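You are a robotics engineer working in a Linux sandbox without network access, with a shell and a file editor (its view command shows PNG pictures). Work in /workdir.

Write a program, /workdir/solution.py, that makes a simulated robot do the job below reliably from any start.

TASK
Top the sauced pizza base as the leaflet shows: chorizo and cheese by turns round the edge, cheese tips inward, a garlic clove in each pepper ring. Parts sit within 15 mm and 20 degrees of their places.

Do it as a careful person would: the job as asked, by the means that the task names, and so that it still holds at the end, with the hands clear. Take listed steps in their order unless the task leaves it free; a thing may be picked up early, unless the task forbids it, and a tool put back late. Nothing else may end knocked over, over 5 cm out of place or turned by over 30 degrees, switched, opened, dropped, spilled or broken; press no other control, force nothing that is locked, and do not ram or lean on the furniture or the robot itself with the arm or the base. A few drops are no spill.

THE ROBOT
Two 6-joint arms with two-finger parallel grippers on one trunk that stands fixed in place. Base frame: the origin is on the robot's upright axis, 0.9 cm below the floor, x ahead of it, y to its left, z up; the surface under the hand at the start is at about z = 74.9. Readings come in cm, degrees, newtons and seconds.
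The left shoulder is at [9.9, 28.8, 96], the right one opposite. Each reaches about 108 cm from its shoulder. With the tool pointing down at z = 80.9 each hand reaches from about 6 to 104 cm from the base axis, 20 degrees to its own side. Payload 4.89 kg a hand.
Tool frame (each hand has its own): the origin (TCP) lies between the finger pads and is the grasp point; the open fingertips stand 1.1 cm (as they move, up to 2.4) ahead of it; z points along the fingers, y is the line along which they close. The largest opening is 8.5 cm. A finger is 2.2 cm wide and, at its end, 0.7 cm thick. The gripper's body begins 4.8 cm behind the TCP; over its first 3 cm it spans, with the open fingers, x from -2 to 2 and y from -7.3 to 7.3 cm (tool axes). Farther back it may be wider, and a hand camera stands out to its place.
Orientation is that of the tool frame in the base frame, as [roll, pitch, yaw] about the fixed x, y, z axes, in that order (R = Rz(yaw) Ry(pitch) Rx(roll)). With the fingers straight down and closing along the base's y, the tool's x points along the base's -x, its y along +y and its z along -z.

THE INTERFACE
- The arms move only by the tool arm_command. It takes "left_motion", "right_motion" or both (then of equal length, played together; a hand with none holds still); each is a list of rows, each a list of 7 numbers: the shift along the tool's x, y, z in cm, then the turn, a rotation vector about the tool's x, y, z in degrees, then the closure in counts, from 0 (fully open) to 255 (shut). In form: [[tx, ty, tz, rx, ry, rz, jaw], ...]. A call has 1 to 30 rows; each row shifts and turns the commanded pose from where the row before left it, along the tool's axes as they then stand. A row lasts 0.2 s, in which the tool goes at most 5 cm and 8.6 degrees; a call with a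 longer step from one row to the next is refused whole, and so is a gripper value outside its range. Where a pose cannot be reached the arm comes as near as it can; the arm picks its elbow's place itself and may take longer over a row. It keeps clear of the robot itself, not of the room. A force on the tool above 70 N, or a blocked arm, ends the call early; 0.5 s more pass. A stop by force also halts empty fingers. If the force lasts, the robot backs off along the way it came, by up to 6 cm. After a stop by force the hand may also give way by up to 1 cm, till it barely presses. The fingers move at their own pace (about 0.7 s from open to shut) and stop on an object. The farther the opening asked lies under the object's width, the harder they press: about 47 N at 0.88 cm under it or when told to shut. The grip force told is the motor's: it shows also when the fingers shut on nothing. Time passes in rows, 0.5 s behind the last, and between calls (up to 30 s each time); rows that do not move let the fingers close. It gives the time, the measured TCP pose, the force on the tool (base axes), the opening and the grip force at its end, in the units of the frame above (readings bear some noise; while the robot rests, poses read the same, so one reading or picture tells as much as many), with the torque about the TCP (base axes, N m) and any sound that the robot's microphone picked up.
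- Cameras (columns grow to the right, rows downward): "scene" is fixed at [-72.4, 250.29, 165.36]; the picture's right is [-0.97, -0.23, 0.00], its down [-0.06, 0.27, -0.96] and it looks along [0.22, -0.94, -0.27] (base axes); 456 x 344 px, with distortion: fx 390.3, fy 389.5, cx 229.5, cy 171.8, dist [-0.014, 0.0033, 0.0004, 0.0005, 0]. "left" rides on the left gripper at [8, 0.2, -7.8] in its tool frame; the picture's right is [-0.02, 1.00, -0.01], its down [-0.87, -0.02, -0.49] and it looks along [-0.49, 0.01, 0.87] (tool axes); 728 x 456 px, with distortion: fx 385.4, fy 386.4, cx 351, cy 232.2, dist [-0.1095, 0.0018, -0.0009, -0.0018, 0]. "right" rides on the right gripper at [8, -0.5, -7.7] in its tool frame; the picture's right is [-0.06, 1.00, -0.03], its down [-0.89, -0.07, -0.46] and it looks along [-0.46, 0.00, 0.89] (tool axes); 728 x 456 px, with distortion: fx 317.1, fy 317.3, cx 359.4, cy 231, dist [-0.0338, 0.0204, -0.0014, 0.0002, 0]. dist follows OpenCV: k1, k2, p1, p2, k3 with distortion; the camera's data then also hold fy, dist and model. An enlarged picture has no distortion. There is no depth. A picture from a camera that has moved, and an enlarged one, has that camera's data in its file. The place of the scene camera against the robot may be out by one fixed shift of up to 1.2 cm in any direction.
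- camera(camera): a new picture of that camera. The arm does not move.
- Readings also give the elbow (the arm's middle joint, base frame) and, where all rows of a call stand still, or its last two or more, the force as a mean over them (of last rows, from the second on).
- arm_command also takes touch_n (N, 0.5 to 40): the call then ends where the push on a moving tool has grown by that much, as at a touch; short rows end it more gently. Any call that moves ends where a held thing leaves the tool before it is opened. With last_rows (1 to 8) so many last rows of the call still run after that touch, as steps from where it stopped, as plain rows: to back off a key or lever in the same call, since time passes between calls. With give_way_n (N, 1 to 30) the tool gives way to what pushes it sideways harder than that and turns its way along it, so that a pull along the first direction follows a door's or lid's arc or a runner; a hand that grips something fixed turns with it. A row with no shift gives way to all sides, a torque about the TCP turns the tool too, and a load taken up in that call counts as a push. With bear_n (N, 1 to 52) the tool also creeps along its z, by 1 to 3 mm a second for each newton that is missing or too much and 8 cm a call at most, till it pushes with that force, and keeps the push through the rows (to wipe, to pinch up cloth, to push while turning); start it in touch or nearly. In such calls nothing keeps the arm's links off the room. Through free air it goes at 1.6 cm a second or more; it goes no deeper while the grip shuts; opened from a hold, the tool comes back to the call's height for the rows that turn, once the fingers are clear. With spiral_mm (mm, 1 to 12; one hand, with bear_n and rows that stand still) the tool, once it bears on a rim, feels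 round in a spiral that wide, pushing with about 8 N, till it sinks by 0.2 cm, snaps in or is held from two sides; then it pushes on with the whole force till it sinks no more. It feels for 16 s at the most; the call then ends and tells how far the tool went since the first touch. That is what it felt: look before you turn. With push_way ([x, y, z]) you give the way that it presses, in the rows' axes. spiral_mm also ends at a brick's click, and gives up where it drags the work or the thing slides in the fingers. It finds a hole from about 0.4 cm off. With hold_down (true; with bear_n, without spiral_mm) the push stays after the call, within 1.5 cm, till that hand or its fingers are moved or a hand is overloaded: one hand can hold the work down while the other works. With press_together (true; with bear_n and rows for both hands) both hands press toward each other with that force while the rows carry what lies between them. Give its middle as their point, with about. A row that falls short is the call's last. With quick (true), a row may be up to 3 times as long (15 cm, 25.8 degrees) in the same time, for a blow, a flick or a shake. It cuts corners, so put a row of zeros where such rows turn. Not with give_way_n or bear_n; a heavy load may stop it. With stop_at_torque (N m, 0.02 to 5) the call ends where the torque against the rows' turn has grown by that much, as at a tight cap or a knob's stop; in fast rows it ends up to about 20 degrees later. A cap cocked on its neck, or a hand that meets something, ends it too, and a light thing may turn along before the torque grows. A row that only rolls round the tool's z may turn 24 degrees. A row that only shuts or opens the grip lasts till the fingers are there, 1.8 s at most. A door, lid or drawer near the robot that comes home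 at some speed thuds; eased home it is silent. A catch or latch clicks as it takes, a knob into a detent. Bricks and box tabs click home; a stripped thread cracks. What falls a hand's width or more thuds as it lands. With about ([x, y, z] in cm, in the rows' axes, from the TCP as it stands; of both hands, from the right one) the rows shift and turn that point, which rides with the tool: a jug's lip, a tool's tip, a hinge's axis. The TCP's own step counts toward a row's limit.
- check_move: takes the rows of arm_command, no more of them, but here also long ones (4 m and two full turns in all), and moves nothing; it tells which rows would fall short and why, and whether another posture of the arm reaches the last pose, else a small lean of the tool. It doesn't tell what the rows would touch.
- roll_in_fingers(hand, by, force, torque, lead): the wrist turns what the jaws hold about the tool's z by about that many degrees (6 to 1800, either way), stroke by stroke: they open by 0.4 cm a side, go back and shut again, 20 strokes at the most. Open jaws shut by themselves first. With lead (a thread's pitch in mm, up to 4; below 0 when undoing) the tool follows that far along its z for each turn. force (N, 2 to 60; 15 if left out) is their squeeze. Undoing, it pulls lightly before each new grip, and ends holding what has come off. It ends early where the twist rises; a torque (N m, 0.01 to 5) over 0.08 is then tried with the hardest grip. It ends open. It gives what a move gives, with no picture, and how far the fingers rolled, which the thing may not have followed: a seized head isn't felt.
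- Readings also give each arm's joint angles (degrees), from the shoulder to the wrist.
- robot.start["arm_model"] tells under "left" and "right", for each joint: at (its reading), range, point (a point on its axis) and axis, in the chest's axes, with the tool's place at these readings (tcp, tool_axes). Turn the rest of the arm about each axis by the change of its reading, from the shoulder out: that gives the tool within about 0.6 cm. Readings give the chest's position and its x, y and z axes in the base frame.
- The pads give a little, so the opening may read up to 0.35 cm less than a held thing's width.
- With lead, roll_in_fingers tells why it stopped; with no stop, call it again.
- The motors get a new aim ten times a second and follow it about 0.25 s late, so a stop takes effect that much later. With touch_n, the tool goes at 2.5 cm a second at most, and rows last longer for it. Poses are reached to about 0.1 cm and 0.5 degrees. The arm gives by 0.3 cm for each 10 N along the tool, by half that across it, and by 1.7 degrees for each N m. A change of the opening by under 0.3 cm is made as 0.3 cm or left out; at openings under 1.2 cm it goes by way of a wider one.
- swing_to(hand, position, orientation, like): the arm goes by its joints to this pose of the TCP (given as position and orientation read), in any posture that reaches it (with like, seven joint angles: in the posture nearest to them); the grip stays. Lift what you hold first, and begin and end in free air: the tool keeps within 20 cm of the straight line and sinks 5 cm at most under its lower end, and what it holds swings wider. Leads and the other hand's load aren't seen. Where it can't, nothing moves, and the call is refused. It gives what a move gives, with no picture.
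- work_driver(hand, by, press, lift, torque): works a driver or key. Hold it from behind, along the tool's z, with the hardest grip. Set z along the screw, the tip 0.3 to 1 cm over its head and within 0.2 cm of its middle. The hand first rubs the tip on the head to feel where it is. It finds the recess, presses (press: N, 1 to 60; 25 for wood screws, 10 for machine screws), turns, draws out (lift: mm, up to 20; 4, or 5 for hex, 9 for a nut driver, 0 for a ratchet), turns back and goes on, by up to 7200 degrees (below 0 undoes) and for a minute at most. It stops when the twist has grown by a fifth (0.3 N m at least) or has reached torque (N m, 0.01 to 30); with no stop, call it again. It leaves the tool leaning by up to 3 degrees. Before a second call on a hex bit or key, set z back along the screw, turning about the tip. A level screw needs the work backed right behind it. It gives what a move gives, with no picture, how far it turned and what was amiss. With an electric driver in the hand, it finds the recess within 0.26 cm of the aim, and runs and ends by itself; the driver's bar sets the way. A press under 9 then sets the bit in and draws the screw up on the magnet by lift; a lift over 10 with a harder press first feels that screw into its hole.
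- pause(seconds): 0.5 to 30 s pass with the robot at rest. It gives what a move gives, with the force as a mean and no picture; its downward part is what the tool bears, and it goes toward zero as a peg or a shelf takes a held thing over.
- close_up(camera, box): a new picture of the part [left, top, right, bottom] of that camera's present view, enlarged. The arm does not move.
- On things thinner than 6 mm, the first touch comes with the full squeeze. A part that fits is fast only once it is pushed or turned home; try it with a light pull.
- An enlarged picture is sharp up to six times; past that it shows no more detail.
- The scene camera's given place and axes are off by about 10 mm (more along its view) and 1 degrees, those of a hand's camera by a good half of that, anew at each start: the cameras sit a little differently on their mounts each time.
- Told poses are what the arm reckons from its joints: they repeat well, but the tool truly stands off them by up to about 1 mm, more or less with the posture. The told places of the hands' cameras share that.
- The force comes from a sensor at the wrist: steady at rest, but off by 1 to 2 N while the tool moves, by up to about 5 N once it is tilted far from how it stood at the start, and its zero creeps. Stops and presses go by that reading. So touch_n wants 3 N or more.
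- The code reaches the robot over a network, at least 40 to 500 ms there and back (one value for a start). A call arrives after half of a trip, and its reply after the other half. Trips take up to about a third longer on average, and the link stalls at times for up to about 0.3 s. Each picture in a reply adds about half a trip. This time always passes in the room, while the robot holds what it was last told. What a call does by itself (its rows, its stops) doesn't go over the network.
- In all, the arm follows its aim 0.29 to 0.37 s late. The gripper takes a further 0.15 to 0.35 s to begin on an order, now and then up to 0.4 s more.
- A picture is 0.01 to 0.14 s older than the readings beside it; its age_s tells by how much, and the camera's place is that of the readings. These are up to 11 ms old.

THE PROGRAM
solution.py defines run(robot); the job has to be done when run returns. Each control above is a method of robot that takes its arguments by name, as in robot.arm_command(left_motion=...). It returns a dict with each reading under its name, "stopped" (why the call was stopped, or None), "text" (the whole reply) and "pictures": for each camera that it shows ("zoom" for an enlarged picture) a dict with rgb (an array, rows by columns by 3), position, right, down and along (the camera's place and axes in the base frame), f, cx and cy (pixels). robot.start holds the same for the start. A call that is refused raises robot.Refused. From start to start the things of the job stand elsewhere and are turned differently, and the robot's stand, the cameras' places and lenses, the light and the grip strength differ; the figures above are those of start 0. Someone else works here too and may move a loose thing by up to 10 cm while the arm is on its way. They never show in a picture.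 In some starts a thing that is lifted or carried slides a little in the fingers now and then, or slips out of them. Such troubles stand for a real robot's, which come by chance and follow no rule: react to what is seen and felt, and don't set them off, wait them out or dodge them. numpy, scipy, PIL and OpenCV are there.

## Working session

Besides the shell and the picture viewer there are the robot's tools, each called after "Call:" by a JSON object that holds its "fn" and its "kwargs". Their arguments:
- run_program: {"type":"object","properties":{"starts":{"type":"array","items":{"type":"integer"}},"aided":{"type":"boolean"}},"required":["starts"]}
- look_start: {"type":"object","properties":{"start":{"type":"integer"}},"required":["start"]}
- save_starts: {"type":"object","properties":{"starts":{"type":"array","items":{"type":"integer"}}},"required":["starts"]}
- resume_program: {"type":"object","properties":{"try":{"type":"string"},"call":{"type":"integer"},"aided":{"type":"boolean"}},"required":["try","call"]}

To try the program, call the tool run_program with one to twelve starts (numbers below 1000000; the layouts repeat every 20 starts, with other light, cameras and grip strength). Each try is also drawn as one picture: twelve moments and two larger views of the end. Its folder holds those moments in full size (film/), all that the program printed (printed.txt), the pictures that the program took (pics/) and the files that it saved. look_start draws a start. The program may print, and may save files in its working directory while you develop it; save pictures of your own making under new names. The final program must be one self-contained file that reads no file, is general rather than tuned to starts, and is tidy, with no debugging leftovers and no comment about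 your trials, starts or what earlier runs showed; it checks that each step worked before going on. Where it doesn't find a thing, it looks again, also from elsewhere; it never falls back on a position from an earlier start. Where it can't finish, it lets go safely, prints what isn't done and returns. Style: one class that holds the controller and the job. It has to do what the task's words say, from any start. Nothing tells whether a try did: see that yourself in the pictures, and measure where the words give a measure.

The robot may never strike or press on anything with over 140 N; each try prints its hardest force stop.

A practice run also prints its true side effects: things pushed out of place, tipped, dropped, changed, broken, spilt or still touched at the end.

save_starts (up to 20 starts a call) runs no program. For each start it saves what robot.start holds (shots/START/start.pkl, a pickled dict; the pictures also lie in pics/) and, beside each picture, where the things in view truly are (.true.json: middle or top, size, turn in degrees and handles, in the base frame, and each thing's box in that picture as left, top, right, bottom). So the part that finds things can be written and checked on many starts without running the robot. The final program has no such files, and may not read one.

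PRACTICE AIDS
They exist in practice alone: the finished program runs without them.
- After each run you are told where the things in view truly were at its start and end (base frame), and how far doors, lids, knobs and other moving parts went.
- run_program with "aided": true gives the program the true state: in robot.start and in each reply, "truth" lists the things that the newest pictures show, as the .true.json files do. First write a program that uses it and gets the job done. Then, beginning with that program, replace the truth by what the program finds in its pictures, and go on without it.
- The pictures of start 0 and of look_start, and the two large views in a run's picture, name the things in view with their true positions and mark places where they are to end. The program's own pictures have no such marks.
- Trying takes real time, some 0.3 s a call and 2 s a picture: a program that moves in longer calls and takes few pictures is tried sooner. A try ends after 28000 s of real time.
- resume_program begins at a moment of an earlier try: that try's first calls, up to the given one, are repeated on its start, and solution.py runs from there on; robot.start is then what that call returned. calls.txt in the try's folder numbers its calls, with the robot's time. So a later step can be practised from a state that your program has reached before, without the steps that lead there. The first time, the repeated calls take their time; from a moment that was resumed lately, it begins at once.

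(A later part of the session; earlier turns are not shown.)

```bash
cd /workdir/dev; cat p2_vision.py
```

```text
# ---------------------------------------------------------------- the pizza base

def spot_sauce(views, z):
    """Rough centre and radius of the large red disc, or None."""
    grid = level_grid(WORK_AREA, z, 2)
    red, seen = np.zeros((2, *grid.shape[:2]), np.float32)
    for view in views:
        colours, clear = sample(view, grid)
        colours = log_colour(colours)
        red += clear & (colours[..., 0] - colours[..., 1] > 0.55)
        seen += clear
    share = red / np.maximum(seen, 1)
    reach = np.hypot(*np.mgrid[-32:33, -32:33]) / 2
    best = (0.3, None)
    for radius in np.arange(10.5, 14.6, 0.5):
        disc, rim = reach < radius, (reach >= radius) & (reach < radius + 1.5)
        match = cv2.filter2D(share, -1, disc / disc.sum() - rim / rim.sum())
        band = disc & (reach > radius - 1.5)
        match += cv2.filter2D(share, -1, band / band.sum() - rim / rim.sum())
        _, peak, _, (column, row) = cv2.minMaxLoc(match / 2)
        if peak > best[0]:
            best = (peak, (grid[row, column].astype(float), radius))
    return best[1]


def sauce_edge(view, centre, radius, span):
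    """Where sauce meets crust, sought within `span` of the given circle.

    Returns rays to it in the camera's axes, and how many rays there should have been.
    """
    outward = heading(np.arange(0.0, 360.0, 3.0))
    points = centre + outward[:, None] * (radius + np.arange(-span, span, 0.02))[:, None]
    colours, clear = sample(view, points)
    redness = log_colour(colours) @ np.float32([1, -1, 0])
    rise = gaussian_filter1d(-redness if span > 1 else colours[..., 1], 4, axis=1, order=1)
    sight = unit(centre + outward * radius - view.eye)
    in_sight = clear.all(axis=1) & ((sight * outward).sum(axis=1) > -0.3) & (sight[:, 2] < -0.55)
    found = in_sight & (redness[:, :8].mean(axis=1) - redness[:, -8:].mean(axis=1) > 0.12)
    return (points[found, rise[found].argmax(axis=1)] - view.eye) @ view.axes.T, in_sight.sum()


def sauce_in_place(view, centre, radius, span):
    """False where the view shows that the sauce's edge is not within `span` of this circle."""
    edge, expected = sauce_edge(view, centre, radius, span)
    return expected < 12 or len(edge) > 0.6 * expected


def calibrate(views, centre, radius, table=None):
    """Fit the sauce's circle and both cameras' mounting errors to its edge in all views."""
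    mount = {"left": slice(4, 10), "right": slice(10, 16)}

    def misfit(guess, edges):
        parts = [0.05 * guess[4:]]
        if table is not None:
            parts.append(np.full(40, guess[2] - table - SAUCE_HEIGHT * guess[3] / SAUCE_RADIUS))
        for view, edge in zip(views, edges):
            view = remounted(view, guess[mount[view.hand]])
            parts.append(apart(cast(view.eye, edge @ view.axes, guess[2]), guess) - guess[3])
        return np.concatenate(parts)

    found = np.r_[centre, radius, np.zeros(12)]
    for span in (1.8, 0.6, 0.4):
        edges = [sauce_edge(remounted(view, found[mount[view.hand]]), found[:3], found[3], span)[0]
                 for view in views]
        found = least_squares(misfit, found, args=(edges,), loss="soft_l1", f_scale=0.04).x
    return found[:3], found[3], {hand: found[mount[hand]] for hand in SIDE}


def centre_sauce(views, centre, radius):
    """Refine the centre of a sauce disc whose height and radius are known."""
    for span in (1.8, 0.6, 0.4):
        edge = np.vstack([cast(view.eye, sauce_edge(view, centre, radius, span)[0] @ view.axes, centre[2])
                          for view in views])
        if len(edge) < 40:
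            return None
        fit = least_squares(lambda guess: apart(edge, guess) - radius, centre[:2], loss="soft_l1", f_scale=0.04)
        centre = np.r_[fit.x, centre[2]]
    return centre


# Points all round the crust, half a degree apart, in units of the sauce's radius.
CRUST_BAND = heading(np.arange(0.0, 360.0, 0.5)) * np.linspace(1.02, 1.15, 66)[:, None, None]


def crust_waves(colours, clear):
    """How far the crust's wavy ridge strays outward, from the colours at CRUST_BAND."""
    band = gaussian_filter(log_colour(colours).mean(axis=2), 2, mode=("nearest", "wrap"))
    smooth = gaussian_filter1d(band, 16, axis=1, mode="wrap")
    slope = np.gradient(smooth, axis=0)[14:48]
    stray = -((band - smooth)[14:48] * slope).sum(axis=0) / ((slope ** 2).sum(axis=0) + 1e-6)
    usable = gaussian_filter1d(clear.all(axis=0) * 1.0, 12, mode="wrap") > 0.95
    return np.clip(stray, -2, 2) * usable


def crust_turn(seen, drawn, about):
    """The turn within 68 degrees of `about` that lays the drawn crust on the one seen."""
    turns = np.round(about) + np.arange(-68.0, 68.5, 0.5)
    match = np.array([seen @ np.roll(drawn, round(2 * angle)) for angle in turns])
    match /= np.linalg.norm(seen) * np.linalg.norm(drawn) + 1e-9
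    return turns[match.argmax()] if match.max() > 0.35 else about


# ---------------------------------------------------------------- the leaflet

def on_leaflet(leaflet, spots):
    """Base-frame points of spots on the sheet; a leaflet is (x, y, z, yaw, width)."""
    away, right = heading(leaflet[..., 3]), heading(leaflet[..., 3] - 90)
    slope = np.radians(LEAFLET_SLOPE)
    upward = away * np.cos(slope) + UP * np.sin(slope)
    spots = np.asarray(spots, float)
    return leaflet[..., :3] + leaflet[..., 4:] * (spots[..., :1] * right + spots[..., 1:] * upward)


def leaflet_corners(leaflet):
    """Corners of the wedge that the sheet and its prop take up."""
    sheet = on_leaflet(leaflet, list(product((-0.505, 0.505), (0.0, LEAFLET_LENGTH))))
    return np.vstack([sheet, sheet * (1, 1, 0) + UP * leaflet[2]])


def find_leaflet(views, table):
    """The leaflet's pose from its eight red discs on white paper, or None."""
    around = heading(np.arange(0.0, 360.0, 45.0))[:, :2]
    redness = [cv2.GaussianBlur(log_colour(view.rgb) @ np.float32([1, -1, 0]), (0, 0), 1.5)
               for view in views]

    def contrast(trials, inside, outside):
        leaflets = np.insert(trials, 2, table, axis=1).astype(np.float32)
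        spokes = LEAFLET_DISC_SIZES[:, None] * around
        spots = [(LEAFLET_DISCS[:, None] + spokes * share).reshape(-1, 2) for share in (inside, outside)]
        points = on_leaflet(leaflets[:, None, None], spots)
        total, seen = np.zeros((2, len(trials), len(spots[0])))
        for view, red in zip(views, redness):
            pixels = project(view, points).astype(np.float32).reshape(len(trials), -1, 2)
            value = cv2.remap(red, pixels, None, cv2.INTER_LINEAR).reshape(len(trials), 2, -1)
            clear = cv2.remap(view.clear, pixels, None, cv2.INTER_NEAREST).reshape(value.shape).all(axis=1)
            total += clear * np.tanh(3 * (value[:, 0] - value[:, 1]))
            seen += clear
        return (total / np.maximum(seen, 2)).mean(axis=1)

    grid = np.array(list(product(range(68, 112, 2), range(-26, 27, 2), (-12, -4, 4, 12), (38, 43))), float)
    rough = np.concatenate([contrast(part, 0.6, 1.27) for part in np.array_split(grid, 10)])
    starts, _ = climb(lambda trials: contrast(trials, 0.7, 1.25), grid[np.argsort(-rough)[:8]], (1, 1, 3, 2))
    found, scores = climb(lambda trials: contrast(trials, 0.95, 1.07), starts[:2], (0.4, 0.4, 1.2, 0.8), 16)
    return np.insert(found[0], 2, table) if scores[0] > 0.2 else None


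def read_order(view, leaflet):
    """The kinds of topping in the order of the leaflet's steps, told by their icons' colours."""
    patch = np.stack(np.meshgrid(*[np.linspace(-0.034, 0.034, 35)] * 2), axis=-1)
    icons = [log_colour(sample(view, on_leaflet(leaflet, icon + patch))[0]) for icon in LEAFLET_ICONS]
    middle = np.s_[12:23, 12:23]
    tests = {"chorizo": lambda icon: -np.median(icon[middle][..., 1]),
             "green ring": lambda icon: np.percentile(icon @ (-1, 1, 0), 90) - np.median(icon[middle] @ (-1, 1, 0)),
             "yellow ring": lambda icon: np.percentile(icon @ (1, 0, -1), 90) - np.median(icon[middle] @ (1, 0, -1)),
             "cheese": lambda icon: np.median(icon[middle] @ (1, 0, -1)) - np.percentile(icon @ (1, 0, -1), 20),
             "garlic": lambda icon: 0}
    order = [None] * len(icons)
    for kind, test in tests.items():
        step = max((step for step, taken in enumerate(order) if not taken), key=lambda step: test(icons[step]))
        order[step] = kind
    return order


def read_pattern(view, leaflet):
    """The places that the picture from above shows, and the waves of its crust.

    A place's angle counts from the top of the picture, and so does its yaw.
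    """
    def drawn(points):
        spots = LEAFLET_DISCS[-1] + (points[..., 1::-1] * (-1, 1)) * LEAFLET_DISC_SIZES[-1]
        return sample(view, on_leaflet(leaflet, spots))

    outward = heading(np.arange(0.0, 360.0, 3.0))[:, :2]
    spokes = outward[:, None] * np.linspace(0.85, 1.15, 120)[:, None]
    redness = gaussian_filter1d(log_colour(drawn(spokes)[0]) @ (1, -1, 0), 1.5, axis=1)
    red = redness > (np.percentile(redness[:, :50], 70) + np.percentile(redness[:, 75:], 70)) / 2
    edge = spokes[np.arange(len(red)), red.shape[1] - 1 - red[:, ::-1].argmax(axis=1)]

    def stretch(oval):
        return np.array([(oval[2], oval[4]), (oval[4], oval[3])])

    oval = least_squares(lambda oval: np.linalg.norm((edge - oval[:2]) @ np.linalg.inv(stretch(oval)), axis=1) - 1,
                         (0, 0, 1, 1, 0), loss="soft_l1", f_scale=0.003).x

    def colour(radius, angle, loop):
        points = (radius * heading(angle)[:2] + loop) / SAUCE_RADIUS
        return log_colour(drawn(points[None] @ stretch(oval) + oval[:2])[0][0])

    places = []
    inner, outer = np.arange(0.0, 360.0, 90.0), np.arange(0.0, 360.0, 30.0)
    green = [np.percentile(colour(INNER_CIRCLE, angle, ring_outline(0.18)[:, :2]) @ (-1, 1, 0), 70) for angle in inner]
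    for angle, is_green in zip(inner, green > np.median(green)):
        places += [(RINGS[0 if is_green else 1], INNER_CIRCLE, angle), ("garlic", INNER_CIRCLE, angle)]
    pale = [np.median(colour(OUTER_CIRCLE, angle, 0.5 * outward)[:, 1]) for angle in outer]
    for angle, is_pale in zip(outer, pale > np.median(pale)):
        places.append(("cheese" if is_pale else "chorizo", OUTER_CIRCLE, angle))
    places = [SimpleNamespace(kind=kind, radius=radius, angle=angle, piece=None) for kind, radius, angle in places]
    return places, crust_waves(*drawn(CRUST_BAND[..., :2] @ stretch(oval) + oval[:2]))


# ---------------------------------------------------------------- the table from above

def overhead(view, area, z, density):
    """The view laid on a level plane: window in the area's grid, log colours, weights."""
    grid = level_grid(area, z, density)
    foot, reach = view.eye[:2] - area[:2], view.eye[2] - z
    (left, top), (right, bottom) = (
        np.clip((foot + sign * reach) * density + (0, 0), low, np.array(grid.shape[1::-1]) - 8 + low).astype(int)
        for sign, low in ((-1, 0), (1, 8)))
    window = np.s_[top:bottom, left:right]
    colours, clear = sample(view, grid[window])
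    steepness = -unit(grid[window] - view.eye)[..., 2]
    weight = cv2.erode(clear.astype(np.uint8), np.ones((7, 7))) * np.clip(steepness - 0.72, 0, 0.2) / 0.2
    return window, log_colour(colours), weight.astype(np.float32)


def mosaic(views, z, density):
    """One log-colour picture of the work area from above, and where it shows anything."""
    layers = [overhead(view, WORK_AREA, z, density) for view in views]
    shape = level_grid(WORK_AREA, z, density).shape
    for _ in range(4):
        total, weights = np.zeros(shape, np.float32), np.full(shape[:2], 1e-6, np.float32)
        for window, colours, weight in layers:
            total[window] += colours * weight[..., None]
            weights[window] += weight
        picture = total / weights[..., None]
        for window, colours, weight in layers:
            if weight.any():
                colours -= np.median((colours - picture[window])[weight > 0][::7], axis=0)
    return picture, weights > 0.05


def rectangle_corners(rectangles):
    """Corners of rectangles given as (x, y, length, width, yaw)."""
    rectangles = np.asarray(rectangles, float)[..., None, :]
    along, across = heading(rectangles[..., 4])[..., :2], heading(rectangles[..., 4] + 90)[..., :2]
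    shares = np.array([(0.5, 0.5), (-0.5, 0.5), (-0.5, -0.5), (0.5, -0.5)]) * rectangles[..., 2:4]
    return rectangles[..., :2] + shares[..., :1] * along + shares[..., 1:] * across


def find_boards(views, table, pizza):
    """The wooden boards' corners; wood is warmer in colour than the table."""
    density = 5
    picture, seen = mosaic(views, table + BOARD_HEIGHT, density)
    warmth = cv2.GaussianBlur(picture @ np.float32([1, 0, -1]), (0, 0), 1.0)
    seen &= apart(level_grid(WORK_AREA, table, density), pizza.centre) > PAN_RADIUS * pizza.scale
    seen = seen.astype(np.uint8)

    def contrast(trials, offset):
        corners = rectangle_corners(trials)
        sides = np.roll(corners, -1, axis=1) - corners
        points = corners[:, :, None] + sides[:, :, None] * np.linspace(0.05, 0.95, 12)[:, None]
        outward = unit(sides[..., ::-1] * (1, -1))[:, :, None]
        cells = [((points + sign * offset * outward - WORK_AREA[:2]) * density)
                 .reshape(len(trials), -1, 2).astype(np.float32) for sign in (-1, 1)]
        inside, outside = (cv2.remap(warmth, cell, None, cv2.INTER_LINEAR) for cell in cells)
        known = np.prod([cv2.remap(seen, cell, None, cv2.INTER_NEAREST) for cell in cells], axis=0)
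        by_side = np.sort((known * np.tanh(6 * (inside - outside))).reshape(len(trials), 4, -1).mean(axis=2))
        return by_side @ (0.25, 0.45, 0.15, 0.15) * (trials[:, 2:4].min(axis=1) > 15)

    grid = np.array(list(product(range(40, 100, 2), range(-58, 59, 2), [28], [23], range(-90, 90, 12))), float)
    rough = contrast(grid, 2.0)
    boards = []
    for _ in range(2):
        starts, _ = climb(lambda trials: contrast(trials, 1.0), grid[np.argsort(-rough)[:10]], (1, 1, 2, 2, 4))
        found, scores = climb(lambda trials: contrast(trials, 0.25), starts[:3], (0.4, 0.4, 0.8, 0.8, 1.5), 16)
        if scores[0] < 0.25:
            break
        boards.append(rectangle_corners(found[0]))
        rough[apart(grid, found[0]) < 20] = -1
    return boards


# ---------------------------------------------------------------- the toppings

def ring_outline(inset):
    angles = np.arange(0.0, 360.0, 10.0)
    return heading(angles) * (2.5 - inset + 0.2 * abs(np.sin(np.radians(2 * angles))))[:, None]


def silhouette(points, side=UP):
    """The loop of the points that outline a convex body seen from that side, counter-clockwise."""
    return points[ConvexHull(points @ turn(swing(UP, side))[:, :2]).vertices]


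# A clove is a row of ovals along its x axis: (x, y of the oval's middle, half width, half height).
CLOVE_OVALS = ((-1.3, 0.22, 0.2, 0.2), (-1.07, 0.12, 0.51, 0.42), (-0.6, 0.02, 0.7, 0.57), (-0.1, -0.02, 0.75, 0.6),
               (0.4, 0.01, 0.66, 0.52), (0.9, 0.14, 0.41, 0.31), (1.3, 0.3, 0.03, 0.03))
< truncated lines 290-316 >
...olours against the table's: red over green, green over blue, green.
HUES = {
    "chorizo": ((0.1, 1.4), (-0.6, 0.9), (-2.5, 0.4)),
    "cheese": ((-0.2, 0.16), (-0.2, 0.4), (-0.6, 1.5)),
    "garlic": ((-0.2, 0.16), (-0.25, 0.3), (-0.6, 1.5)),
    "green ring": ((-0.8, -0.02), (0.15, 2.5), (-1.8, 0.6)),
    "yellow ring": ((-0.02, 0.5), (0.3, 2.5), (-1.0, 1.0)),
}
YAW_STEPS = {"chorizo": (0,), "cheese": range(0, 360, 20), "garlic": range(0, 360, 30),
             "green ring": (0, 30, 60), "yellow ring": (0, 30, 60)}
YAW_STARTS = {"chorizo": (0,), "cheese": (0, 120, 240), "garlic": range(0, 360, 60),
              "green ring": (0, 45), "yellow ring": (0, 45)}


def stencil(kind, yaw, scale, density):
    """The topping's top face as a filter kernel, divided by the length of its outline."""
    fine, half = 4, int(3.2 * density)
    size = 2 * half + 1
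    loops = [loop @ turn(UP * yaw)[:2].T * scale * density * fine + (size * fine - 1) / 2 for loop in LOOPS[kind]]
    face = cv2.fillPoly(np.zeros((size * fine,) * 2, np.float32),
                        [np.round(loop).astype(np.int32) for loop in loops], 1.0)
    length = sum(cv2.arcLength(loop.astype(np.float32), True) for loop in loops) / fine
    return cv2.resize(face, (size, size), interpolation=cv2.INTER_AREA) / length


def bulge(channel):
    """Summed over a region, this tells how much of its outline runs along a falling edge."""
    channel = cv2.GaussianBlur(channel, (0, 0), 0.7)
    along_y, along_x = np.gradient(channel)
    strength = np.hypot(along_x, along_y) + 0.03
    return -np.gradient(along_x / strength, axis=1) - np.gradient(along_y / strength, axis=0)


def spot_toppings(views, area, table, pizza):
    """Rough poses of whatever looks like a topping in the area, the likeliest first."""
    density, heights = 7, table + np.array([0.75, 1.35, 2.0])
    grid = level_grid(area, table, density)
    radius = apart(grid, pizza.centre) / pizza.scale
    on_sauce, on_rim = radius < SAUCE_RADIUS + 1, abs(radius - PAN_RADIUS + 0.8) < 1.5
    fused = np.zeros((len(heights), len(CONTRAST) + 1, *radius.shape), np.float32)
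    for view in views:
        window, colours, weight = overhead(view, area, heights[1], density)
        layers = [weight * np.where(on_sauce[window], bulge(colours @ np.float32(red)),
                                    bulge(colours @ np.float32(plain))) for plain, red in CONTRAST.values()]
        foot = (view.eye[:2] - grid[window][0, 0, :2]) * density
        for level, z in zip(fused, heights):
            shrink = (view.eye[2] - z) / (view.eye[2] - heights[1])
            warp = np.column_stack([np.eye(2) * shrink, foot * (1 - shrink)])
            for total, layer in zip(level, layers + [weight]):
                total[window] += cv2.warpAffine(layer, warp, weight.shape[::-1])
    spotted = []
    for index, kind in enumerate(CONTRAST):
        options = list(product(range(len(heights)), YAW_STEPS[kind]))
        means = fused[:, index] / (fused[:, -1] + 0.05)
        best, choice = np.zeros(radius.shape, np.float32), np.zeros(radius.shape, np.uint8)
        for number, (level, yaw) in enumerate(options):
            match = cv2.filter2D(means[level], -1, stencil(kind, yaw, pizza.scale, density))
            choice[match > best] = number
            best = np.maximum(best, match)
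        peaks = (best == cv2.dilate(best, np.ones((15, 15)))) & (best > 0.25) & ~on_rim
        for row, column in np.argwhere(peaks):
            level, yaw = options[choice[row, column]]
            centre = np.r_[grid[row, column, :2], heights[level] - (0.1 if kind == "garlic" else 0.35)]
            spotted.append(SimpleNamespace(kind=kind, centre=centre, axes=turn(UP * yaw), score=best[row, column]))
    return sorted(spotted, key=lambda piece: -piece.score)


def rim_points(loop, count):
    """Evenly spaced points along a closed outline, and its direction at each."""
    sides = np.roll(loop, -1, axis=0) - loop
    lengths = np.linalg.norm(sides, axis=1)
    ends = np.cumsum(lengths)
    marks = (np.arange(count) + 0.5) * ends[-1] / count
    index = np.searchsorted(ends, marks)
    return loop[index] + sides[index] * (1 - (ends[index] - marks) / lengths[index])[:, None], unit(sides[index])


@lru_cache(maxsize=None)
def rim_table(kind):
    if kind == "garlic":
        return np.float32([rim_points(silhouette(CLOVE, side), 32) for side in ALL_SIDES]).swapaxes(0, 1)
    return np.float32(np.hstack([rim_points(loop, 32) for loop in LOOPS[kind]]))[:, None]


def rims(kind, scale, axes, toward_eye):
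    """For toppings with these axes: points along the edges that show, their direction, and the way outward.

    The edges are a clove's silhouette, about its middle, and otherwise those of the top face, about that.
    """
    if kind == "garlic":
        facing = np.float32(unit(toward_eye))
        local = rim_table(kind)[:, (np.einsum("pi,pij->pj", facing, axes) @ ALL_SIDES.T).argmax(axis=1)]
    else:
        facing, local = axes[:, :, 2], rim_table(kind)
    points, tangents = local @ axes.transpose(0, 2, 1)
    return points * np.float32(scale), tangents, np.cross(tangents, facing[:, None])


def edge_maps(view, centre, blur):
    """Slopes of the log colours on a level patch round the centre, as heights of steps."""
    density, reach = min(1.6 / blur, 36), 5.0
    area = np.r_[centre[:2] - reach, centre[:2] + reach]
    colours, clear = sample(view, level_grid(area, centre[2], density))
    colours = cv2.GaussianBlur(log_colour(colours), (0, 0), blur * density)
    pixel = np.linalg.norm(view.eye - centre) / view.focal[0]
    slopes = np.stack(np.gradient(colours, axis=(1, 0)), axis=2) * clear[..., None, None]
    slopes[[0, -1]] = slopes[:, [0, -1]] = 0
    return SimpleNamespace(slopes=(slopes * 2.5 * np.hypot(blur, pixel) * density).astype(np.float32),
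                           eye=view.eye, z=centre[2], origin=area[:2], density=density)


def pose_axes(poses):
    """Axes of toppings whose poses are (x, y, z of the edges' middle, yaw, tilt about x, tilt about y, roll)."""
    return turn(poses[:, [4, 5, 3]] * (1, 1, 0)) @ Rotation.from_euler("xz", poses[:, [6, 3]], degrees=True).as_matrix()


def edge_support(kind, scale, maps, contrast, poses):
    """For each pose, the share of the topping's visible edges that the pictures bear out."""
    axes = pose_axes(poses).astype(np.float32)
    support = 0
    for patch in maps:
        toward_eye = patch.eye - poses[:, :3]
        rim, tangents, normals = rims(kind, scale, axes, toward_eye)
        sight = rim - np.float32(toward_eye[:, None])
        across = unit(np.cross(sight, tangents)[..., :2] + np.float32(1e-6))

        def response(offsets):
            spots = patch.eye[:2] + offsets[..., :2] * ((patch.z - patch.eye[2]) / offsets[..., 2:])
            cells = np.clip((spots - patch.origin) * patch.density + 0.5, 0, len(patch.slopes) - 1).astype(int)
            slopes = patch.slopes[cells[..., 1], cells[..., 0]]
            over = slopes[..., 0, :] * across[..., :1] + slopes[..., 1, :] * across[..., 1:]
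            step = np.einsum("...c,...c", over, over)
            stray = np.maximum(np.einsum("...dc,...dc", slopes, slopes) - step, 0)
            return np.sqrt(step) / (np.sqrt(step + 16 * stray) + 0.2), over

        upper, over = response(sight)
        edges = upper * (0.65 - 0.35 * np.tanh(12 * (over @ np.float32(contrast))))
        if kind != "garlic":
            lower, _ = response(sight - axes[:, None, :, 2] * np.float32(THICKNESS[kind] * scale))
            facing = np.clip(-8 * np.einsum("...c,...c", unit(sight), normals) - 0.4, 0, 1)
            share = 0.7 if kind == "chorizo" else 0.3
            edges += facing * (share * lower + (1 - share) * (upper if kind == "cheese" else edges) - edges)
        support = support + edges.mean(axis=1)
    return support / len(maps)


def likeness(piece, views, scale):
    """From 0 to 1: whether the piece has its kind's hue and stands out on all sides."""
    def colours(flat):
        height = 0.1 if piece.kind == "garlic" else 0.4
        points = piece.centre + scale * np.dstack([flat, np.full(flat.shape[:2], height)]) @ piece.axes.T
        return np.array([log_colour(sample(view, points)[0]) - view.grey for view in views])

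    rim, outward = rim_points(OUTLINE[piece.kind], 24)
    face = ring_outline(0.18) if piece.kind in RINGS else 0.55 * rim
    red, green, blue = np.median(colours(face[None]), axis=(1, 2)).mean(axis=0)
    if not all(low < hue < high for hue, (low, high) in zip((red - green, green - blue, green), HUES[piece.kind])):
        return 0.0
    crossings = colours(rim[:, None] + outward[:, None] * np.linspace(-0.3, 0.6, 8)[:, None])
    faintest = np.percentile(np.ptp(crossings, axis=2).max(axis=2).mean(axis=0), 15)
    return faintest / (faintest + 0.08)


def fit_topping(guess, views, pizza, ground, search):
    """Refine a topping's pose against its edges in the views.

    The search is "quick", "thorough", or "level", which keeps the height and the tilt.
    """
    kind, scale = guess.kind, pizza.scale
    half = THICKNESS[kind] * scale / 2
    rise, tilts = (0.0, 0.0) if kind == "garlic" else (half, 1.0)
    top = guess.centre + guess.axes[:, 2] * rise
    levels = height_at(ground, guess.centre + 0.8 * COMPASS) + half + rise
    contrast = CONTRAST[kind][int(apart(top, pizza.centre) < SAUCE_RADIUS * scale)]
    maps = [[edge_maps(view, top, blur) for view in views]
            for blur in ((0.1,) if search == "quick" else (0.14, 0.07, 0.03))]
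    spread = np.array([0.2, 0.2, 0.3, 10, 9 * tilts, 9 * tilts])
    slant = swing(UP, guess.axes[:, 2])
    yaw = bearing(turn(-slant) @ guess.axes[:, 0])
    if search == "level":
        spread *= (1, 1, 0, 1, 0, 0)
        stances = [(top + shift, slant) for shift in [0, *(0.45 * COMPASS[::2])]]
    else:
        stances = [(top, slant), (np.r_[top[:2], levels.max()], np.zeros(3))]

    def settle(face, poses):
        for patches, keep, share in zip(maps, (None, 8, 4), (1, 0.6, 0.25)):
            distinct = [pose for index, pose in enumerate(poses)
                        if not any((abs(pose - other) <= spread * 0.6).all() for other in poses[:index])]
            poses, scores = climb(partial(plausible, face, patches), distinct[:keep], spread * share, 12, shrink=0.87)
        return scores[0], face, poses[:1]

    def plausible(face, patches, poses):
        return (edge_support(kind, FACES[kind][face], scale, patches, contrast, poses) - 0.02 * (face != "up")
                - 0.0008 * np.minimum(np.hypot(poses[:, 4], poses[:, 5]), 10)
                - 0.3 * np.maximum(levels.min() - 0.2 - poses[:, 2], 0))

    starts = [np.r_[place, yaw + extra, lean[:2]] for (place, lean), extra in product(stances, YAW_STARTS[kind])]
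    results = [settle(face, starts) for face in FACES[kind]]
    if search == "thorough" and tilts:
        first = results[0][2][0]
        results.append(settle("up", [
            np.r_[first[:2] + shift * np.cross(axis, UP)[:2], levels.min() + angle / 60, first[3] + extra, angle * axis[:2]]
            for angle, axis, shift, extra in product((24, 44), COMPASS, (-0.2, 0.2), YAW_STARTS[kind])]))
    score, face, pose = max(results, key=lambda result: result[0])
    level = levels[abs(levels - pose[0, 2]).argmin()]
    if np.hypot(*pose[0, 4:]) < 9 and abs(pose[0, 2] - level) < 0.33:
        pose[0, [2, 4, 5]] = level, 0, 0
    axes = pose_axes(pose)[0]
    piece = SimpleNamespace(kind=kind, centre=pose[0, :3] - axes[:, 2] * rise, axes=axes, face=face)
    piece.score = score * likeness(piece, views, scale)
    return piece


def body_points(piece, scale):
    """The corners of the topping's upper and lower faces."""
    flat = CHEESE_WITH_RIND if piece.kind == "cheese" else OUTLINE[piece.kind]
    local = [np.column_stack([flat, np.full(len(flat), side * THICKNESS[piece.kind] / 2)]) for side in (-1, 1)]
    return piece.centre + scale * np.vstack(local) @ piece.axes.T


def matches(piece, model, tolerance):
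    """Whether a topping lies where and as the model does."""
    relative = model.axes.T @ piece.axes
    angles = (np.linalg.norm(swing(UP, relative[:, 2])), abs(wrap(bearing(relative[:, 0]), SYMMETRY[piece.kind])))
    return np.linalg.norm(piece.centre - model.centre) < tolerance and max(angles) < TURN_TOLERANCE


def overlap(first, second, scale):
    """Whether two toppings claim the same room; a clove has room inside a ring."""
    distance, kinds = apart(first.centre, second.centre) / scale, {first.kind, second.kind}
    if "garlic" in kinds and kinds & set(RINGS):
        return False
    return distance < (1.2 if kinds == {"garlic"} else 2.0)


def find_toppings(views, pizza, ground, known):
    """The toppings that the views show besides the known ones, the most certain first."""
    fitted = []
    for guess in spot_toppings(views, WORK_AREA, ground.min(), pizza):
        nearest = sorted((view for view in views if sample(view, (guess.centre + COMPASS)[None])[1].mean() > 0.6),
                         key=lambda view: np.linalg.norm(view.eye - guess.centre))[:3]
        if nearest and guess.score * likeness(guess, nearest, pizza.scale) > 0.16:
            piece = fit_topping(guess, nearest, pizza, ground, "quick")
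            piece.score *= min(1.0, 0.45 + guess.score)
            if piece.score > 0.15:
                fitted.append(piece)
    found = []
    for piece in sorted(fitted, key=lambda piece: -piece.score - 0.3 * (piece.kind in RINGS)):
        if not any(overlap(piece, other, pizza.scale) for other in known + found):
            found.append(piece)
    return found


@lru_cache(maxsize=None)
def grasps(kind, scale):
    """Tool poses that hold a topping, in its own frame, the cheapest first."""
    outline = scale * rim_points(CHEESE_WITH_RIND if kind == "cheese" else OUTLINE[kind], 400)[0]
    found = []
    for (angle, anchor, cost), twin, slide, lean, height in product(
            GRIPS[kind], (0, 180), (0.0, -0.5, 0.5), (0, -15, 15, -30, 30, -45, 45), (0.18, 0.42)):
        closing, along = heading(angle + twin), heading(angle + twin + 90)
        middle = anchor * scale * along[0] + slide
        span = outline[abs(outline @ along[:2] - middle) < PAD_WIDTH / 2] @ closing[:2]
        width = span.max() - span.min()
        axes = turn(closing * lean) @ np.column_stack([along, closing, -UP])
        low_side = -np.sign(round(axes[2, 0], 6)) * PAD_WIDTH / 2
        low_corner = (along * (middle + low_side * (1 - abs(lean) / 45)) + closing * (span.min() + width / 2)
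                      + UP * (height - THICKNESS[kind] * scale / 2))
        found.append(SimpleNamespace(
            position=low_corner - axes @ (low_side, 0, fingertip(width - SQUEEZE[kind])), axes=axes, width=width,
            cost=cost + (lean / 10) ** 2 + (20 * abs(slide) + 100 * (height - 0.18)) * (1 + abs(lean) / 15)))
    return sorted(found, key=lambda grasp: grasp.cost)
```

```bash
cd /workdir/dev; sed -n 284,322p p2_vision.py
```

```text
    return points[ConvexHull(points @ turn(swing(UP, side))[:, :2]).vertices]


# A clove is a row of ovals along its x axis: (x, y of the oval's middle, half width, half height).
CLOVE_OVALS = ((-1.3, 0.22, 0.2, 0.2), (-1.07, 0.12, 0.51, 0.42), (-0.6, 0.02, 0.7, 0.57), (-0.1, -0.02, 0.75, 0.6),
               (0.4, 0.01, 0.66, 0.52), (0.9, 0.14, 0.41, 0.31), (1.3, 0.3, 0.03, 0.03))
CLOVE = np.array([(x, y + width * cosine, height * sine) for x, y, width, height in CLOVE_OVALS
                  for cosine, sine, _ in heading(np.arange(0.0, 360.0, 22.5))])
OUTLINE = {
    "chorizo": 1.83 * heading(np.arange(0.0, 360.0, 10.0)),
    "cheese": np.array([(-1.95, 0.5, 0), (-1.95, -0.5, 0), (1.68, -1.49, 0), (1.68, 1.49, 0)]),
    "garlic": silhouette(CLOVE),
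    "green ring": ring_outline(0.0),
    "yellow ring": ring_outline(0.0),
}
RING_HOLE = ring_outline(0.37)[::-1]
CHEESE_WITH_RIND = np.array([(-1.95, 0.5, 0), (-1.95, -0.5, 0), (1.95, -1.55, 0), (1.95, 1.55, 0)])
LOOPS = {kind: [outline] + [RING_HOLE] * (kind in RINGS) for kind, outline in OUTLINE.items()}
BODY = {kind: np.vstack([outline + side * UP * THICKNESS[kind] for side in (-0.5, 0.5)])
        for kind, outline in {**OUTLINE, "cheese": CHEESE_WITH_RIND}.items()}
BODY["garlic"] = CLOVE
ALL_SIDES = np.array([heading(137.5 * index) * np.sqrt(1 - height ** 2) + UP * height
                      for index, height in enumerate(np.linspace(-0.997, 0.997, 300))], np.float32)

# Weights of the log colours under which a topping stands out: (on table or board, on sauce).
CONTRAST = {
    "chorizo": ((1, -1.3, 0.3), (-1, 0, 0)),
    "cheese": ((0, 1, 0), (0, 1, 0)),
    "garlic": ((0, 0.5, 0.5), (0, 0.5, 0.5)),
    "green ring": ((-1, 1.5, -0.5), (-1, 1, 0)),
    "yellow ring": ((0.7, 0.7, -1), (0, 1, 0)),
}
# Ranges of the log colours against the table's: red over green, green over blue, green.
HUES = {
    "chorizo": ((0.1, 1.4), (-0.6, 0.9), (-2.5, 0.4)),
    "cheese": ((-0.2, 0.16), (-0.2, 0.4), (-0.6, 1.5)),
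    "garlic": ((-0.2, 0.16), (-0.25, 0.3), (-0.6, 1.5)),
    "green ring": ((-0.8, -0.02), (0.15, 2.5), (-1.8, 0.6)),
    "yellow ring": ((-0.02, 0.5), (0.3, 2.5), (-1.0, 1.0)),
```

```bash
cd /workdir/dev; cat p3_ctl.py
```

```text
# ---------------------------------------------------------------- the robot and its job

class PizzaTopper:
    """Drives both arms, keeps a model of the table, and lays the toppings one by one."""

    def __init__(self, robot):
        self.robot = robot
        self.reading = robot.start
        self.gap = dict.fromkeys(SIDE, WIDE_OPEN)
        self.camera_error = {hand: np.zeros(6) for hand in SIDE}
        self.grey = {hand: np.zeros(3) for hand in SIDE}
        self.mount = {}
        for hand in SIDE:
            position, axes = self.pose(hand)
            view = make_view(robot.start["pictures"][hand], hand, [])
            self.mount[hand] = (view, (view.eye - position) @ axes, view.axes @ axes)
        self.parked = set()
        self.table = NOMINAL_TABLE
        self.pizza = self.leaflet = self.drawn_crust = None
        self.boards, self.loose, self.places, self.order = [], [], [], []
        self.mistaken, self.failed_grasps, self.rests = [], [], []
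        self.holding = None
        self.searches = 0
        self.map_table()

    # ------------------------------------------------------------ the arms

    def pose(self, hand):
        axes = Rotation.from_euler("xyz", self.reading[f"{hand}_orientation"], degrees=True).as_matrix()
        return np.array(self.reading[f"{hand}_position"], float), axes

    def posture(self, hand, position, axes):
        """How the arm stands at a tool pose: its heading, its wrist joints, and whether it gets there."""
        model = self.robot.start["arm_model"][hand]
        joints = np.array(model["point"]) + self.robot.start["chest position"]
        links = np.linalg.norm(np.diff(joints, axis=0), axis=1)
        sideways = (joints[5] - joints[0]) @ model["axis"][1]
        flange = np.subtract(model["tcp"], model["point"][5])
        length = abs(flange @ model["axis"][6])
        wrist = position - length * axes[:, 2]
        azimuth = bearing(wrist - joints[0]) - np.degrees(np.arcsin(sideways / max(apart(wrist, joints[0]), 20)))
        across = heading(azimuth + 90)
        forward = unit(np.cross(axes[:, 2], across))
        knee = wrist - forward * np.sqrt(flange @ flange - length ** 2)
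        stretch = np.hypot((knee - joints[0]) @ heading(azimuth), knee[2] - joints[0, 2])
        roll = np.degrees(np.arccos(np.clip(-axes[:, 0] @ forward, -1, 1)))
        return SimpleNamespace(azimuth=azimuth, roll=roll, stretch=stretch,
                               joints=np.array([wrist, knee, knee - sideways * across]),
                               spare=min(links[2] + links[3] - 0.7 - stretch, stretch - 16))

    def reaches(self, hand, position, axes):
        posture = self.posture(hand, position, axes)
        return posture.spare > 0.5 and posture.roll < 160

    def within_reach(self, hand, position, axes):
        """The pose, shifted along the arm's heading till the arm gets there."""
        for _ in range(6):
            posture = self.posture(hand, position, axes)
            if posture.spare > -0.02:
                break
            position = position + heading(posture.azimuth) * posture.spare * np.sign(posture.stretch - 50)
        return position, axes

    def line(self, hand, start, end, step=4.0):
        """Poses from start to end, one for each row; the wrist keeps off its end stops."""
        def coordinates(position, axes):
            lean = swing(-UP, axes[:, 2])
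            azimuth = self.posture(hand, position, axes).azimuth
            return np.r_[position, azimuth + wrap(bearing(turn(-lean) @ -axes[:, 0]) - azimuth), lean]

        first, last = coordinates(*start), coordinates(*end)
        change = last - first
        rows = max(1, int(np.ceil(max(np.linalg.norm(change[:3]) / step, np.linalg.norm(change[3:]) / 7.0))))
        return [self.within_reach(hand, row[:3], tool_axes(row[3], row[4:]))
                for row in np.linspace(first, last, rows + 1)[1:]]

    def follow(self, hand, poses, **options):
        """Move through the poses; False where the robot stopped on the way."""
        position, axes = self.pose(hand)
        counts, rows = float(np.interp(self.gap[hand], JAW_GAPS, JAW_COUNTS)), []
        for next_position, next_axes in poses:
            twist = Rotation.from_matrix(axes.T @ next_axes).as_rotvec(degrees=True)
            parts = int(max(np.linalg.norm(twist) / 8.5, np.linalg.norm(next_position - position) / 4.9)) + 1
            for part in range(parts):
                shift = (next_position - position) @ axes @ turn(twist * part / parts)
                rows.append([*(shift / parts).tolist(), *(twist / parts).tolist(), counts])
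            position, axes = next_position, next_axes
        for first in range(0, len(rows), 30):
            self.reading = self.robot.arm_command(**{f"{hand}_motion": rows[first:first + 30]}, **options)
            if self.reading["stopped"]:
                return False
        return True

    def set_gap(self, hand, *gaps):
        self.gap[hand] = gaps[-1]
        rows = [[0, 0, 0, 0, 0, 0, float(np.interp(gap, JAW_GAPS, JAW_COUNTS))] for gap in gaps]
        self.reading = self.robot.arm_command(**{f"{hand}_motion": rows + rows[-1:]})

    def grip_force(self, hand):
        return self.reading[f"{hand}_grasp_force"]

    def intrusion(self, points):
        """How far the lowest of these points lies under the top of what stands on the table."""
        return (height_at(self.relief, points) - points[..., 2]).max(axis=-1)

    def hand_intrusion(self, hand, pose, gap, margin):
        position, axes = pose
        wrist = self.posture(hand, *pose).joints[:, None] + JOINT_SHELL
        return max(self.intrusion(position + hand_points(round(gap, 2), margin) @ axes.T),
                   self.intrusion(wrist.reshape(-1, 3)))

    def route(self, hand, goal):
        """The lowest way to the goal that clears everything: straight, or up, across and down."""
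        start = self.pose(hand)

        def worst(poses, margin, headroom):
            return max(self.hand_intrusion(hand, pose, self.gap[hand], margin) for pose in poses) + headroom

        direct = self.line(hand, start, goal)
        best = (worst([start] + direct, 1.5, 2.0), direct)
        lowest = max(start[0][2], goal[0][2])
        front = self.leaflet[0] - 12 if self.leaflet is not None else WORK_AREA[2]
        for z, limit in product(np.arange(lowest, max(lowest, self.table + 34) + 1, 1.5), (WORK_AREA[2], front)):
            if best[0] < 0:
                break
            first, last = (self.within_reach(hand, np.r_[position[:2], z], axes) for position, axes in (start, goal))
            bends = [(np.minimum(position, (limit, np.inf, np.inf)), axes)
                     for position, axes in (first, last) if position[0] > limit]
            stops = [start, first, *bends, last, goal]
            up, *across, down = (self.line(hand, *leg) for leg in zip(stops, stops[1:]))
            across = sum(across, [])
            risk = max(worst(across, 1.5, 2.0), worst(up + down, 0.1, -0.3))
            best = min(best, (risk, up + across + down), key=lambda way: way[0])
        return best[1]

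    def travel(self, hand, goal):
        """Bring a hand to a pose through free air, with the other hand out of the way."""
        for other in SIDE.keys() - {hand}:
            self.park(other)
        self.parked.discard(hand)
        arrived = self.follow(hand, self.route(hand, goal) + [goal] * 2)
        return arrived and np.linalg.norm(self.pose(hand)[0] - goal[0]) < 1.0

    def park(self, hand):
        if hand not in self.parked:
            self.parked.add(hand)
            self.follow(hand, self.route(hand, (np.array([42.0, 54.0 * SIDE[hand], 106.0]), tool_axes(0))))

    def lower(self, hand, goal):
        """Go straight to the goal below, slowly at the end, till a touch; tells the way left."""
        start = self.pose(hand)
        near = (goal[0] + 1.2 * unit(start[0] - goal[0]), goal[1])
        self.follow(hand, self.line(hand, start, near, 0.4) + self.line(hand, near, goal, 0.12), touch_n=4)
        return self.pose(hand)[0][2] - goal[0][2]

    def lift(self, hand, height=HOVER):
        position, axes = self.pose(hand)
        heights = [*np.linspace(0.3, 1.2, 3), *np.linspace(1.2, height, 4)[1:], height, height]
        return self.follow(hand, [(position + rise * UP, axes) for rise in heights])

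    # ------------------------------------------------------------ the cameras

    def aim(self, hand, eye, target, yaw=0.0):
        """The tool pose that has the camera at `eye` and the target in view beside the fingers."""
        upright = tool_axes(yaw)
        axes = turn(swing(upright @ FREE_SIGHT, unit(np.subtract(target, eye)))) @ upright
        return eye - axes @ self.mount[hand][1], axes

    def prepare(self, view):
        """The calibrated view, with what the fingers cover marked."""
        view = remounted(view, self.camera_error[view.hand])
        view.clear, view.grey = np.ones_like(view.clear), self.grey[view.hand]
        for corners in view.fingers:
            hide(view, corners, 2.0 if self.camera_error[view.hand].any() else 5.0)
        return view

    def look(self, hand, target=None, radius=4.5):
        """A new picture; with a target, an enlarged one of that radius round it."""
        position, axes = self.pose(hand)
        if target is None:
            picture = self.robot.camera(camera=hand)["pictures"][hand]
        else:
            lens, offset, camera_axes = self.mount[hand]
            lens.told = (position + axes @ offset, camera_axes @ axes.T)
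            lens = remounted(lens, self.camera_error[hand])
            size = np.array(lens.rgb.shape[1::-1])
            half = radius * lens.focal[1] / max((target - lens.eye) @ lens.axes[2], 1.0)
            half = size * np.clip(half / size[1], 0.07, 0.49)
            middle = np.clip(project(lens, target), half, size - 1 - half)
            box = [int(edge) for edge in (*(middle - half), *(middle + half))]
            picture = self.robot.close_up(camera=hand, box=box)["pictures"]["zoom"]
        fingers = [position + np.array(list(product(*zip(*box)))) @ axes.T
                   for box in finger_boxes(min(self.reading[f"{hand}_finger_gap"], WIDE_OPEN))]
        return self.prepare(make_view(picture, hand, fingers))

    def look_from(self, hand, eye, target, yaw=0.0, radius=None):
        """A picture of the target from this place, or from as near to it as the hand gets."""
        self.gap[hand] = WIDE_OPEN
        for back in range(0, 40, 2):
            pose = self.aim(hand, eye - back * heading(-20.0 * SIDE[hand]), target, yaw)
            if self.posture(hand, *pose).spare > 2 and self.hand_intrusion(hand, pose, WIDE_OPEN, 1.5) < -3:
                break
        self.travel(hand, pose)
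        return self.look(hand) if radius is None else self.look(hand, target, radius)

    def look_twice(self, hand, target):
        """Two enlarged pictures of a spot from well apart, along lines of sight that are free."""
        self.gap[hand] = WIDE_OPEN
        here, axes = self.pose(hand)
        spots = target + np.vstack([2.2 * COMPASS, np.zeros(3)])
        present = float(np.clip(bearing(-axes[:, 0]), -100, 100))
        options = []
        for distance, slant, azimuth, yaw in product((24, 33, 42), (10, 22, 34), range(0, 360, 30),
                                                     (present, 0.0)):
            sight = heading(float(azimuth)) * np.sin(np.radians(slant)) + UP * np.cos(np.radians(slant))
            pose = self.aim(hand, target + distance * sight, target, yaw)
            lean = np.linalg.norm(swing(-UP, pose[1][:, 2]))
            if lean < 40 and self.reaches(hand, *pose) and self.hand_intrusion(hand, pose, WIDE_OPEN, 1.5) < -3:
                blocked = (self.intrusion(spots[:, None] + np.arange(2.0, distance)[:, None] * sight) > 0).mean()
                cost = 60 * blocked + 0.4 * distance + 0.1 * lean + 0.4 * abs(slant - 22) + 0.03 * abs(yaw - present)
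                options.append((cost, sight, pose))
        if len(options) < 2:
            return []
        pair = min(combinations(options, 2),
                   key=lambda two: two[0][0] + two[1][0] + 250 * max(0, two[0][1] @ two[1][1] - 0.8))
        views = []
        for _, _, pose in sorted(pair, key=lambda option: np.linalg.norm(option[2][0] - here)):
            self.travel(hand, pose)
            views.append(self.look(hand, target, 6.5))
        return views

    # ------------------------------------------------------------ the model of the table

    def laid(self):
        return [place.piece for place in self.places if place.piece]

    def map_table(self):
        """Draw how high things stand: `ground` without the toppings, `relief` with them."""
        def cells(points):
            return np.round((points[:, :2] - WORK_AREA[:2]) * RELIEF_DENSITY).astype(np.int32)

        def add(loops, height):
            covered = cv2.fillPoly(np.zeros(relief.shape, np.uint8), loops, 1) > 0
            relief[covered] = np.maximum(relief[covered], height)

        grid = level_grid(WORK_AREA, self.table, RELIEF_DENSITY)
        relief = grid[..., 2].copy()
        for board in self.boards:
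            add([cells(board)], self.table + BOARD_HEIGHT)
        if self.pizza is not None:
            pan = np.interp(apart(grid, self.pizza.centre) / self.pizza.scale, *zip(*PAN_PROFILE), right=0)
            relief = np.maximum(relief, self.table + pan * self.pizza.scale)
        self.ground = relief.copy()
        if self.leaflet is not None:
            away, width = heading(self.leaflet[3]), self.leaflet[4]
            depth = (grid - self.leaflet[:3]) @ away
            beside = abs((grid - self.leaflet[:3]) @ np.cross(away, UP)) > width / 2 + 0.2
            slope = np.radians(LEAFLET_SLOPE)
            height = np.clip((depth + 0.4) * np.tan(slope), 0, LEAFLET_LENGTH * width * np.sin(slope) + 0.5)
            relief = np.maximum(relief, self.table + np.where(depth > 0.46 * width, 100, height * ~beside))
        for piece in self.laid() + [piece for piece in self.loose if piece.score > SURE]:
            body = body_points(piece, self.pizza.scale)
            hole = cells(piece.centre + self.pizza.scale * RING_HOLE @ piece.axes[:, :2].T)
            add([cv2.convexHull(cells(body))[:, 0]] + [hole] * (piece.kind in RINGS), body[:, 2].max())
        self.relief = relief

    def sweep(self, shift):
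        """Pictures of the whole table and of what stands behind it."""
        views = []
        for hand in sorted(SIDE, key=self.parked.__contains__):
            for x, y, ahead, inward in SWEEP:
                eye = np.array([x, y * SIDE[hand], NOMINAL_TABLE + 40]) + np.multiply(shift, (1, SIDE[hand], 1))
                views.append(self.look_from(hand, eye, eye + (ahead, -inward * SIDE[hand], -40)))
            if self.leaflet is not None:
                views += self.look_beside_leaflet(hand)
        return views

    def look_beside_leaflet(self, hand):
        corner = on_leaflet(self.leaflet, (-0.5 * SIDE[hand], 0))
        frame = np.array([heading(self.leaflet[3]), heading(self.leaflet[3] + 90 * SIDE[hand]), UP])
        return [self.look_from(hand, corner + eye @ frame, corner + (11, 7, 0) @ frame)
                for eye in ((-7, 3, 33), (-3, 17, 30))]

    def free_spot(self, spots):
        """Of these points on a flat top, the one with the most free room round it, or None."""
        circles = np.arange(0.0, 8.1, 0.5)[:, None, None] * heading(np.arange(0.0, 360.0, 6.0))
        room = [np.r_[self.intrusion(spot + circles) > 0.3, True].argmax() for spot in spots]
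        return spots[int(np.argmax(room))] if max(room, default=0) > 7 else None

    def spots_before_pan(self):
        centre = np.r_[self.pizza.centre[:2], self.table]
        return [centre + turn(UP * self.leaflet[3]) @ (-back, aside * side, 0)
                for aside, side, back in product(range(0, 22, 3), (-1, 1), (22, 25, 28))]

    def touch_table(self):
        """Find the table's height with the fingertips at a bare spot."""
        hand = "right"
        spot = self.free_spot(self.spots_before_pan())
        if spot is None:
            return
        self.gap[hand] = 1.5
        level, axes = spot + UP * fingertip(self.gap[hand]), tool_axes(0)
        if not self.travel(hand, (level + UP * HOVER, axes)):
            return
        self.lower(hand, (level + UP * 0.9, axes))
        if not self.follow(hand, self.line(hand, self.pose(hand), (level - UP * 0.9, axes), 0.07), touch_n=3):
            self.table = self.pose(hand)[0][2] - fingertip(self.gap[hand]) + 0.03
        self.lift(hand)

    def take_stock(self, views):
        """Find the leaflet, the boards and the loose toppings in views of the whole table."""
        leaflet = find_leaflet(views, self.table)
        if leaflet is not None:
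            self.leaflet = leaflet
        for view in views:
            hide(view, leaflet_corners(self.leaflet), 0.3)
        self.boards = find_boards(views, self.table, self.pizza)
        self.map_table()
        grid = level_grid((40, -55, 100, 55), self.table, 0.5)
        bare = height_at(self.ground, grid) < self.table + 0.1
        for hand, grey in self.grey.items():
            seen = [sample(view, grid) for view in views if view.hand == hand]
            grey[:] = np.median(np.vstack([log_colour(colours[clear & bare]) for colours, clear in seen]), axis=0)
        self.loose = find_toppings(views, self.pizza, self.ground, self.laid())
        for piece, ghost in product(self.loose, self.mistaken):
            if piece.kind == ghost.kind and apart(piece.centre, ghost.centre) < 1.0:
                piece.score *= 0.5
        self.map_table()

    def survey(self):
        """Find the pizza base and the leaflet, calibrate the cameras and map the table."""
        views, of_pan = [], []
        for shift in SWEEP_SHIFTS:
            views += self.sweep(shift)
            sauce, self.leaflet = spot_sauce(views, self.table + SAUCE_HEIGHT), find_leaflet(views, self.table)
            if sauce is not None and self.leaflet is not None:
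                break
        else:
            raise RuntimeError("the pizza base or the leaflet is nowhere to be seen")
        self.map_table()
        for hand in reversed(SIDE):
            views += self.look_beside_leaflet(hand)
            for offset, yaw in CALIBRATION_VIEWS:
                eye = sauce[0] + np.multiply(offset, (1, SIDE[hand], 1))
                of_pan.append(self.look_from(hand, eye, sauce[0], yaw * SIDE[hand]))
        for touched in (False, True):
            *sauce, self.camera_error = calibrate(views + of_pan, *sauce, self.table if touched else None)
            self.pizza = SimpleNamespace(centre=sauce[0], scale=sauce[1] / SAUCE_RADIUS, yaw=self.leaflet[3])
            self.table = sauce[0][2] - SAUCE_HEIGHT * self.pizza.scale
            self.take_stock([self.prepare(view) for view in views])
            if not touched:
                self.touch_table()

    def read_leaflet(self):
        hand, width = "right", self.leaflet[4]
        facing = unit(UP * 0.8 - heading(self.leaflet[3]))
        middle, from_above = on_leaflet(self.leaflet, [(0.05, 0.46), LEAFLET_DISCS[-1]])
        self.order = read_order(self.look_from(hand, middle + 42 * facing, middle, radius=0.33 * width), self.leaflet)
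        view = self.look_from(hand, from_above + 32 * facing, from_above, radius=0.13 * width)
        self.places, self.drawn_crust = read_pattern(view, self.leaflet)

    def locate_pizza(self):
        """Measure where the base stands and how it is turned; gives the pictures taken for it."""
        hand = min(SIDE, key=self.parked.__contains__)
        centre, radius = self.pizza.centre, SAUCE_RADIUS * self.pizza.scale
        for _ in range(3):
            views = [self.look_from(hand, centre + (-7, aside * SIDE[hand], 41), centre, radius=1.27 * radius)
                     for aside in (-7, 9)]
            if all(sauce_in_place(view, centre, radius, 1.5) for view in views):
                break
            sauce = spot_sauce([self.look(hand)], centre[2])
            if sauce is not None:
                centre = sauce[0]
        centre = centre_sauce(views, centre, radius)
        if centre is None:
            raise RuntimeError("the pizza base is nowhere to be seen")
        ridge = centre + UP * CRUST_HEIGHT * self.pizza.scale + radius * CRUST_BAND
        waves = sum(crust_waves(*sample(view, ridge)) for view in views)
        yaw = crust_turn(waves, self.drawn_crust, self.pizza.yaw)
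        spin = turn(UP * (yaw - self.pizza.yaw))
        for piece in self.laid():
            piece.centre, piece.axes = centre + spin @ (piece.centre - self.pizza.centre), spin @ piece.axes
        self.pizza.centre, self.pizza.yaw = centre, yaw
        self.map_table()
        return views
```

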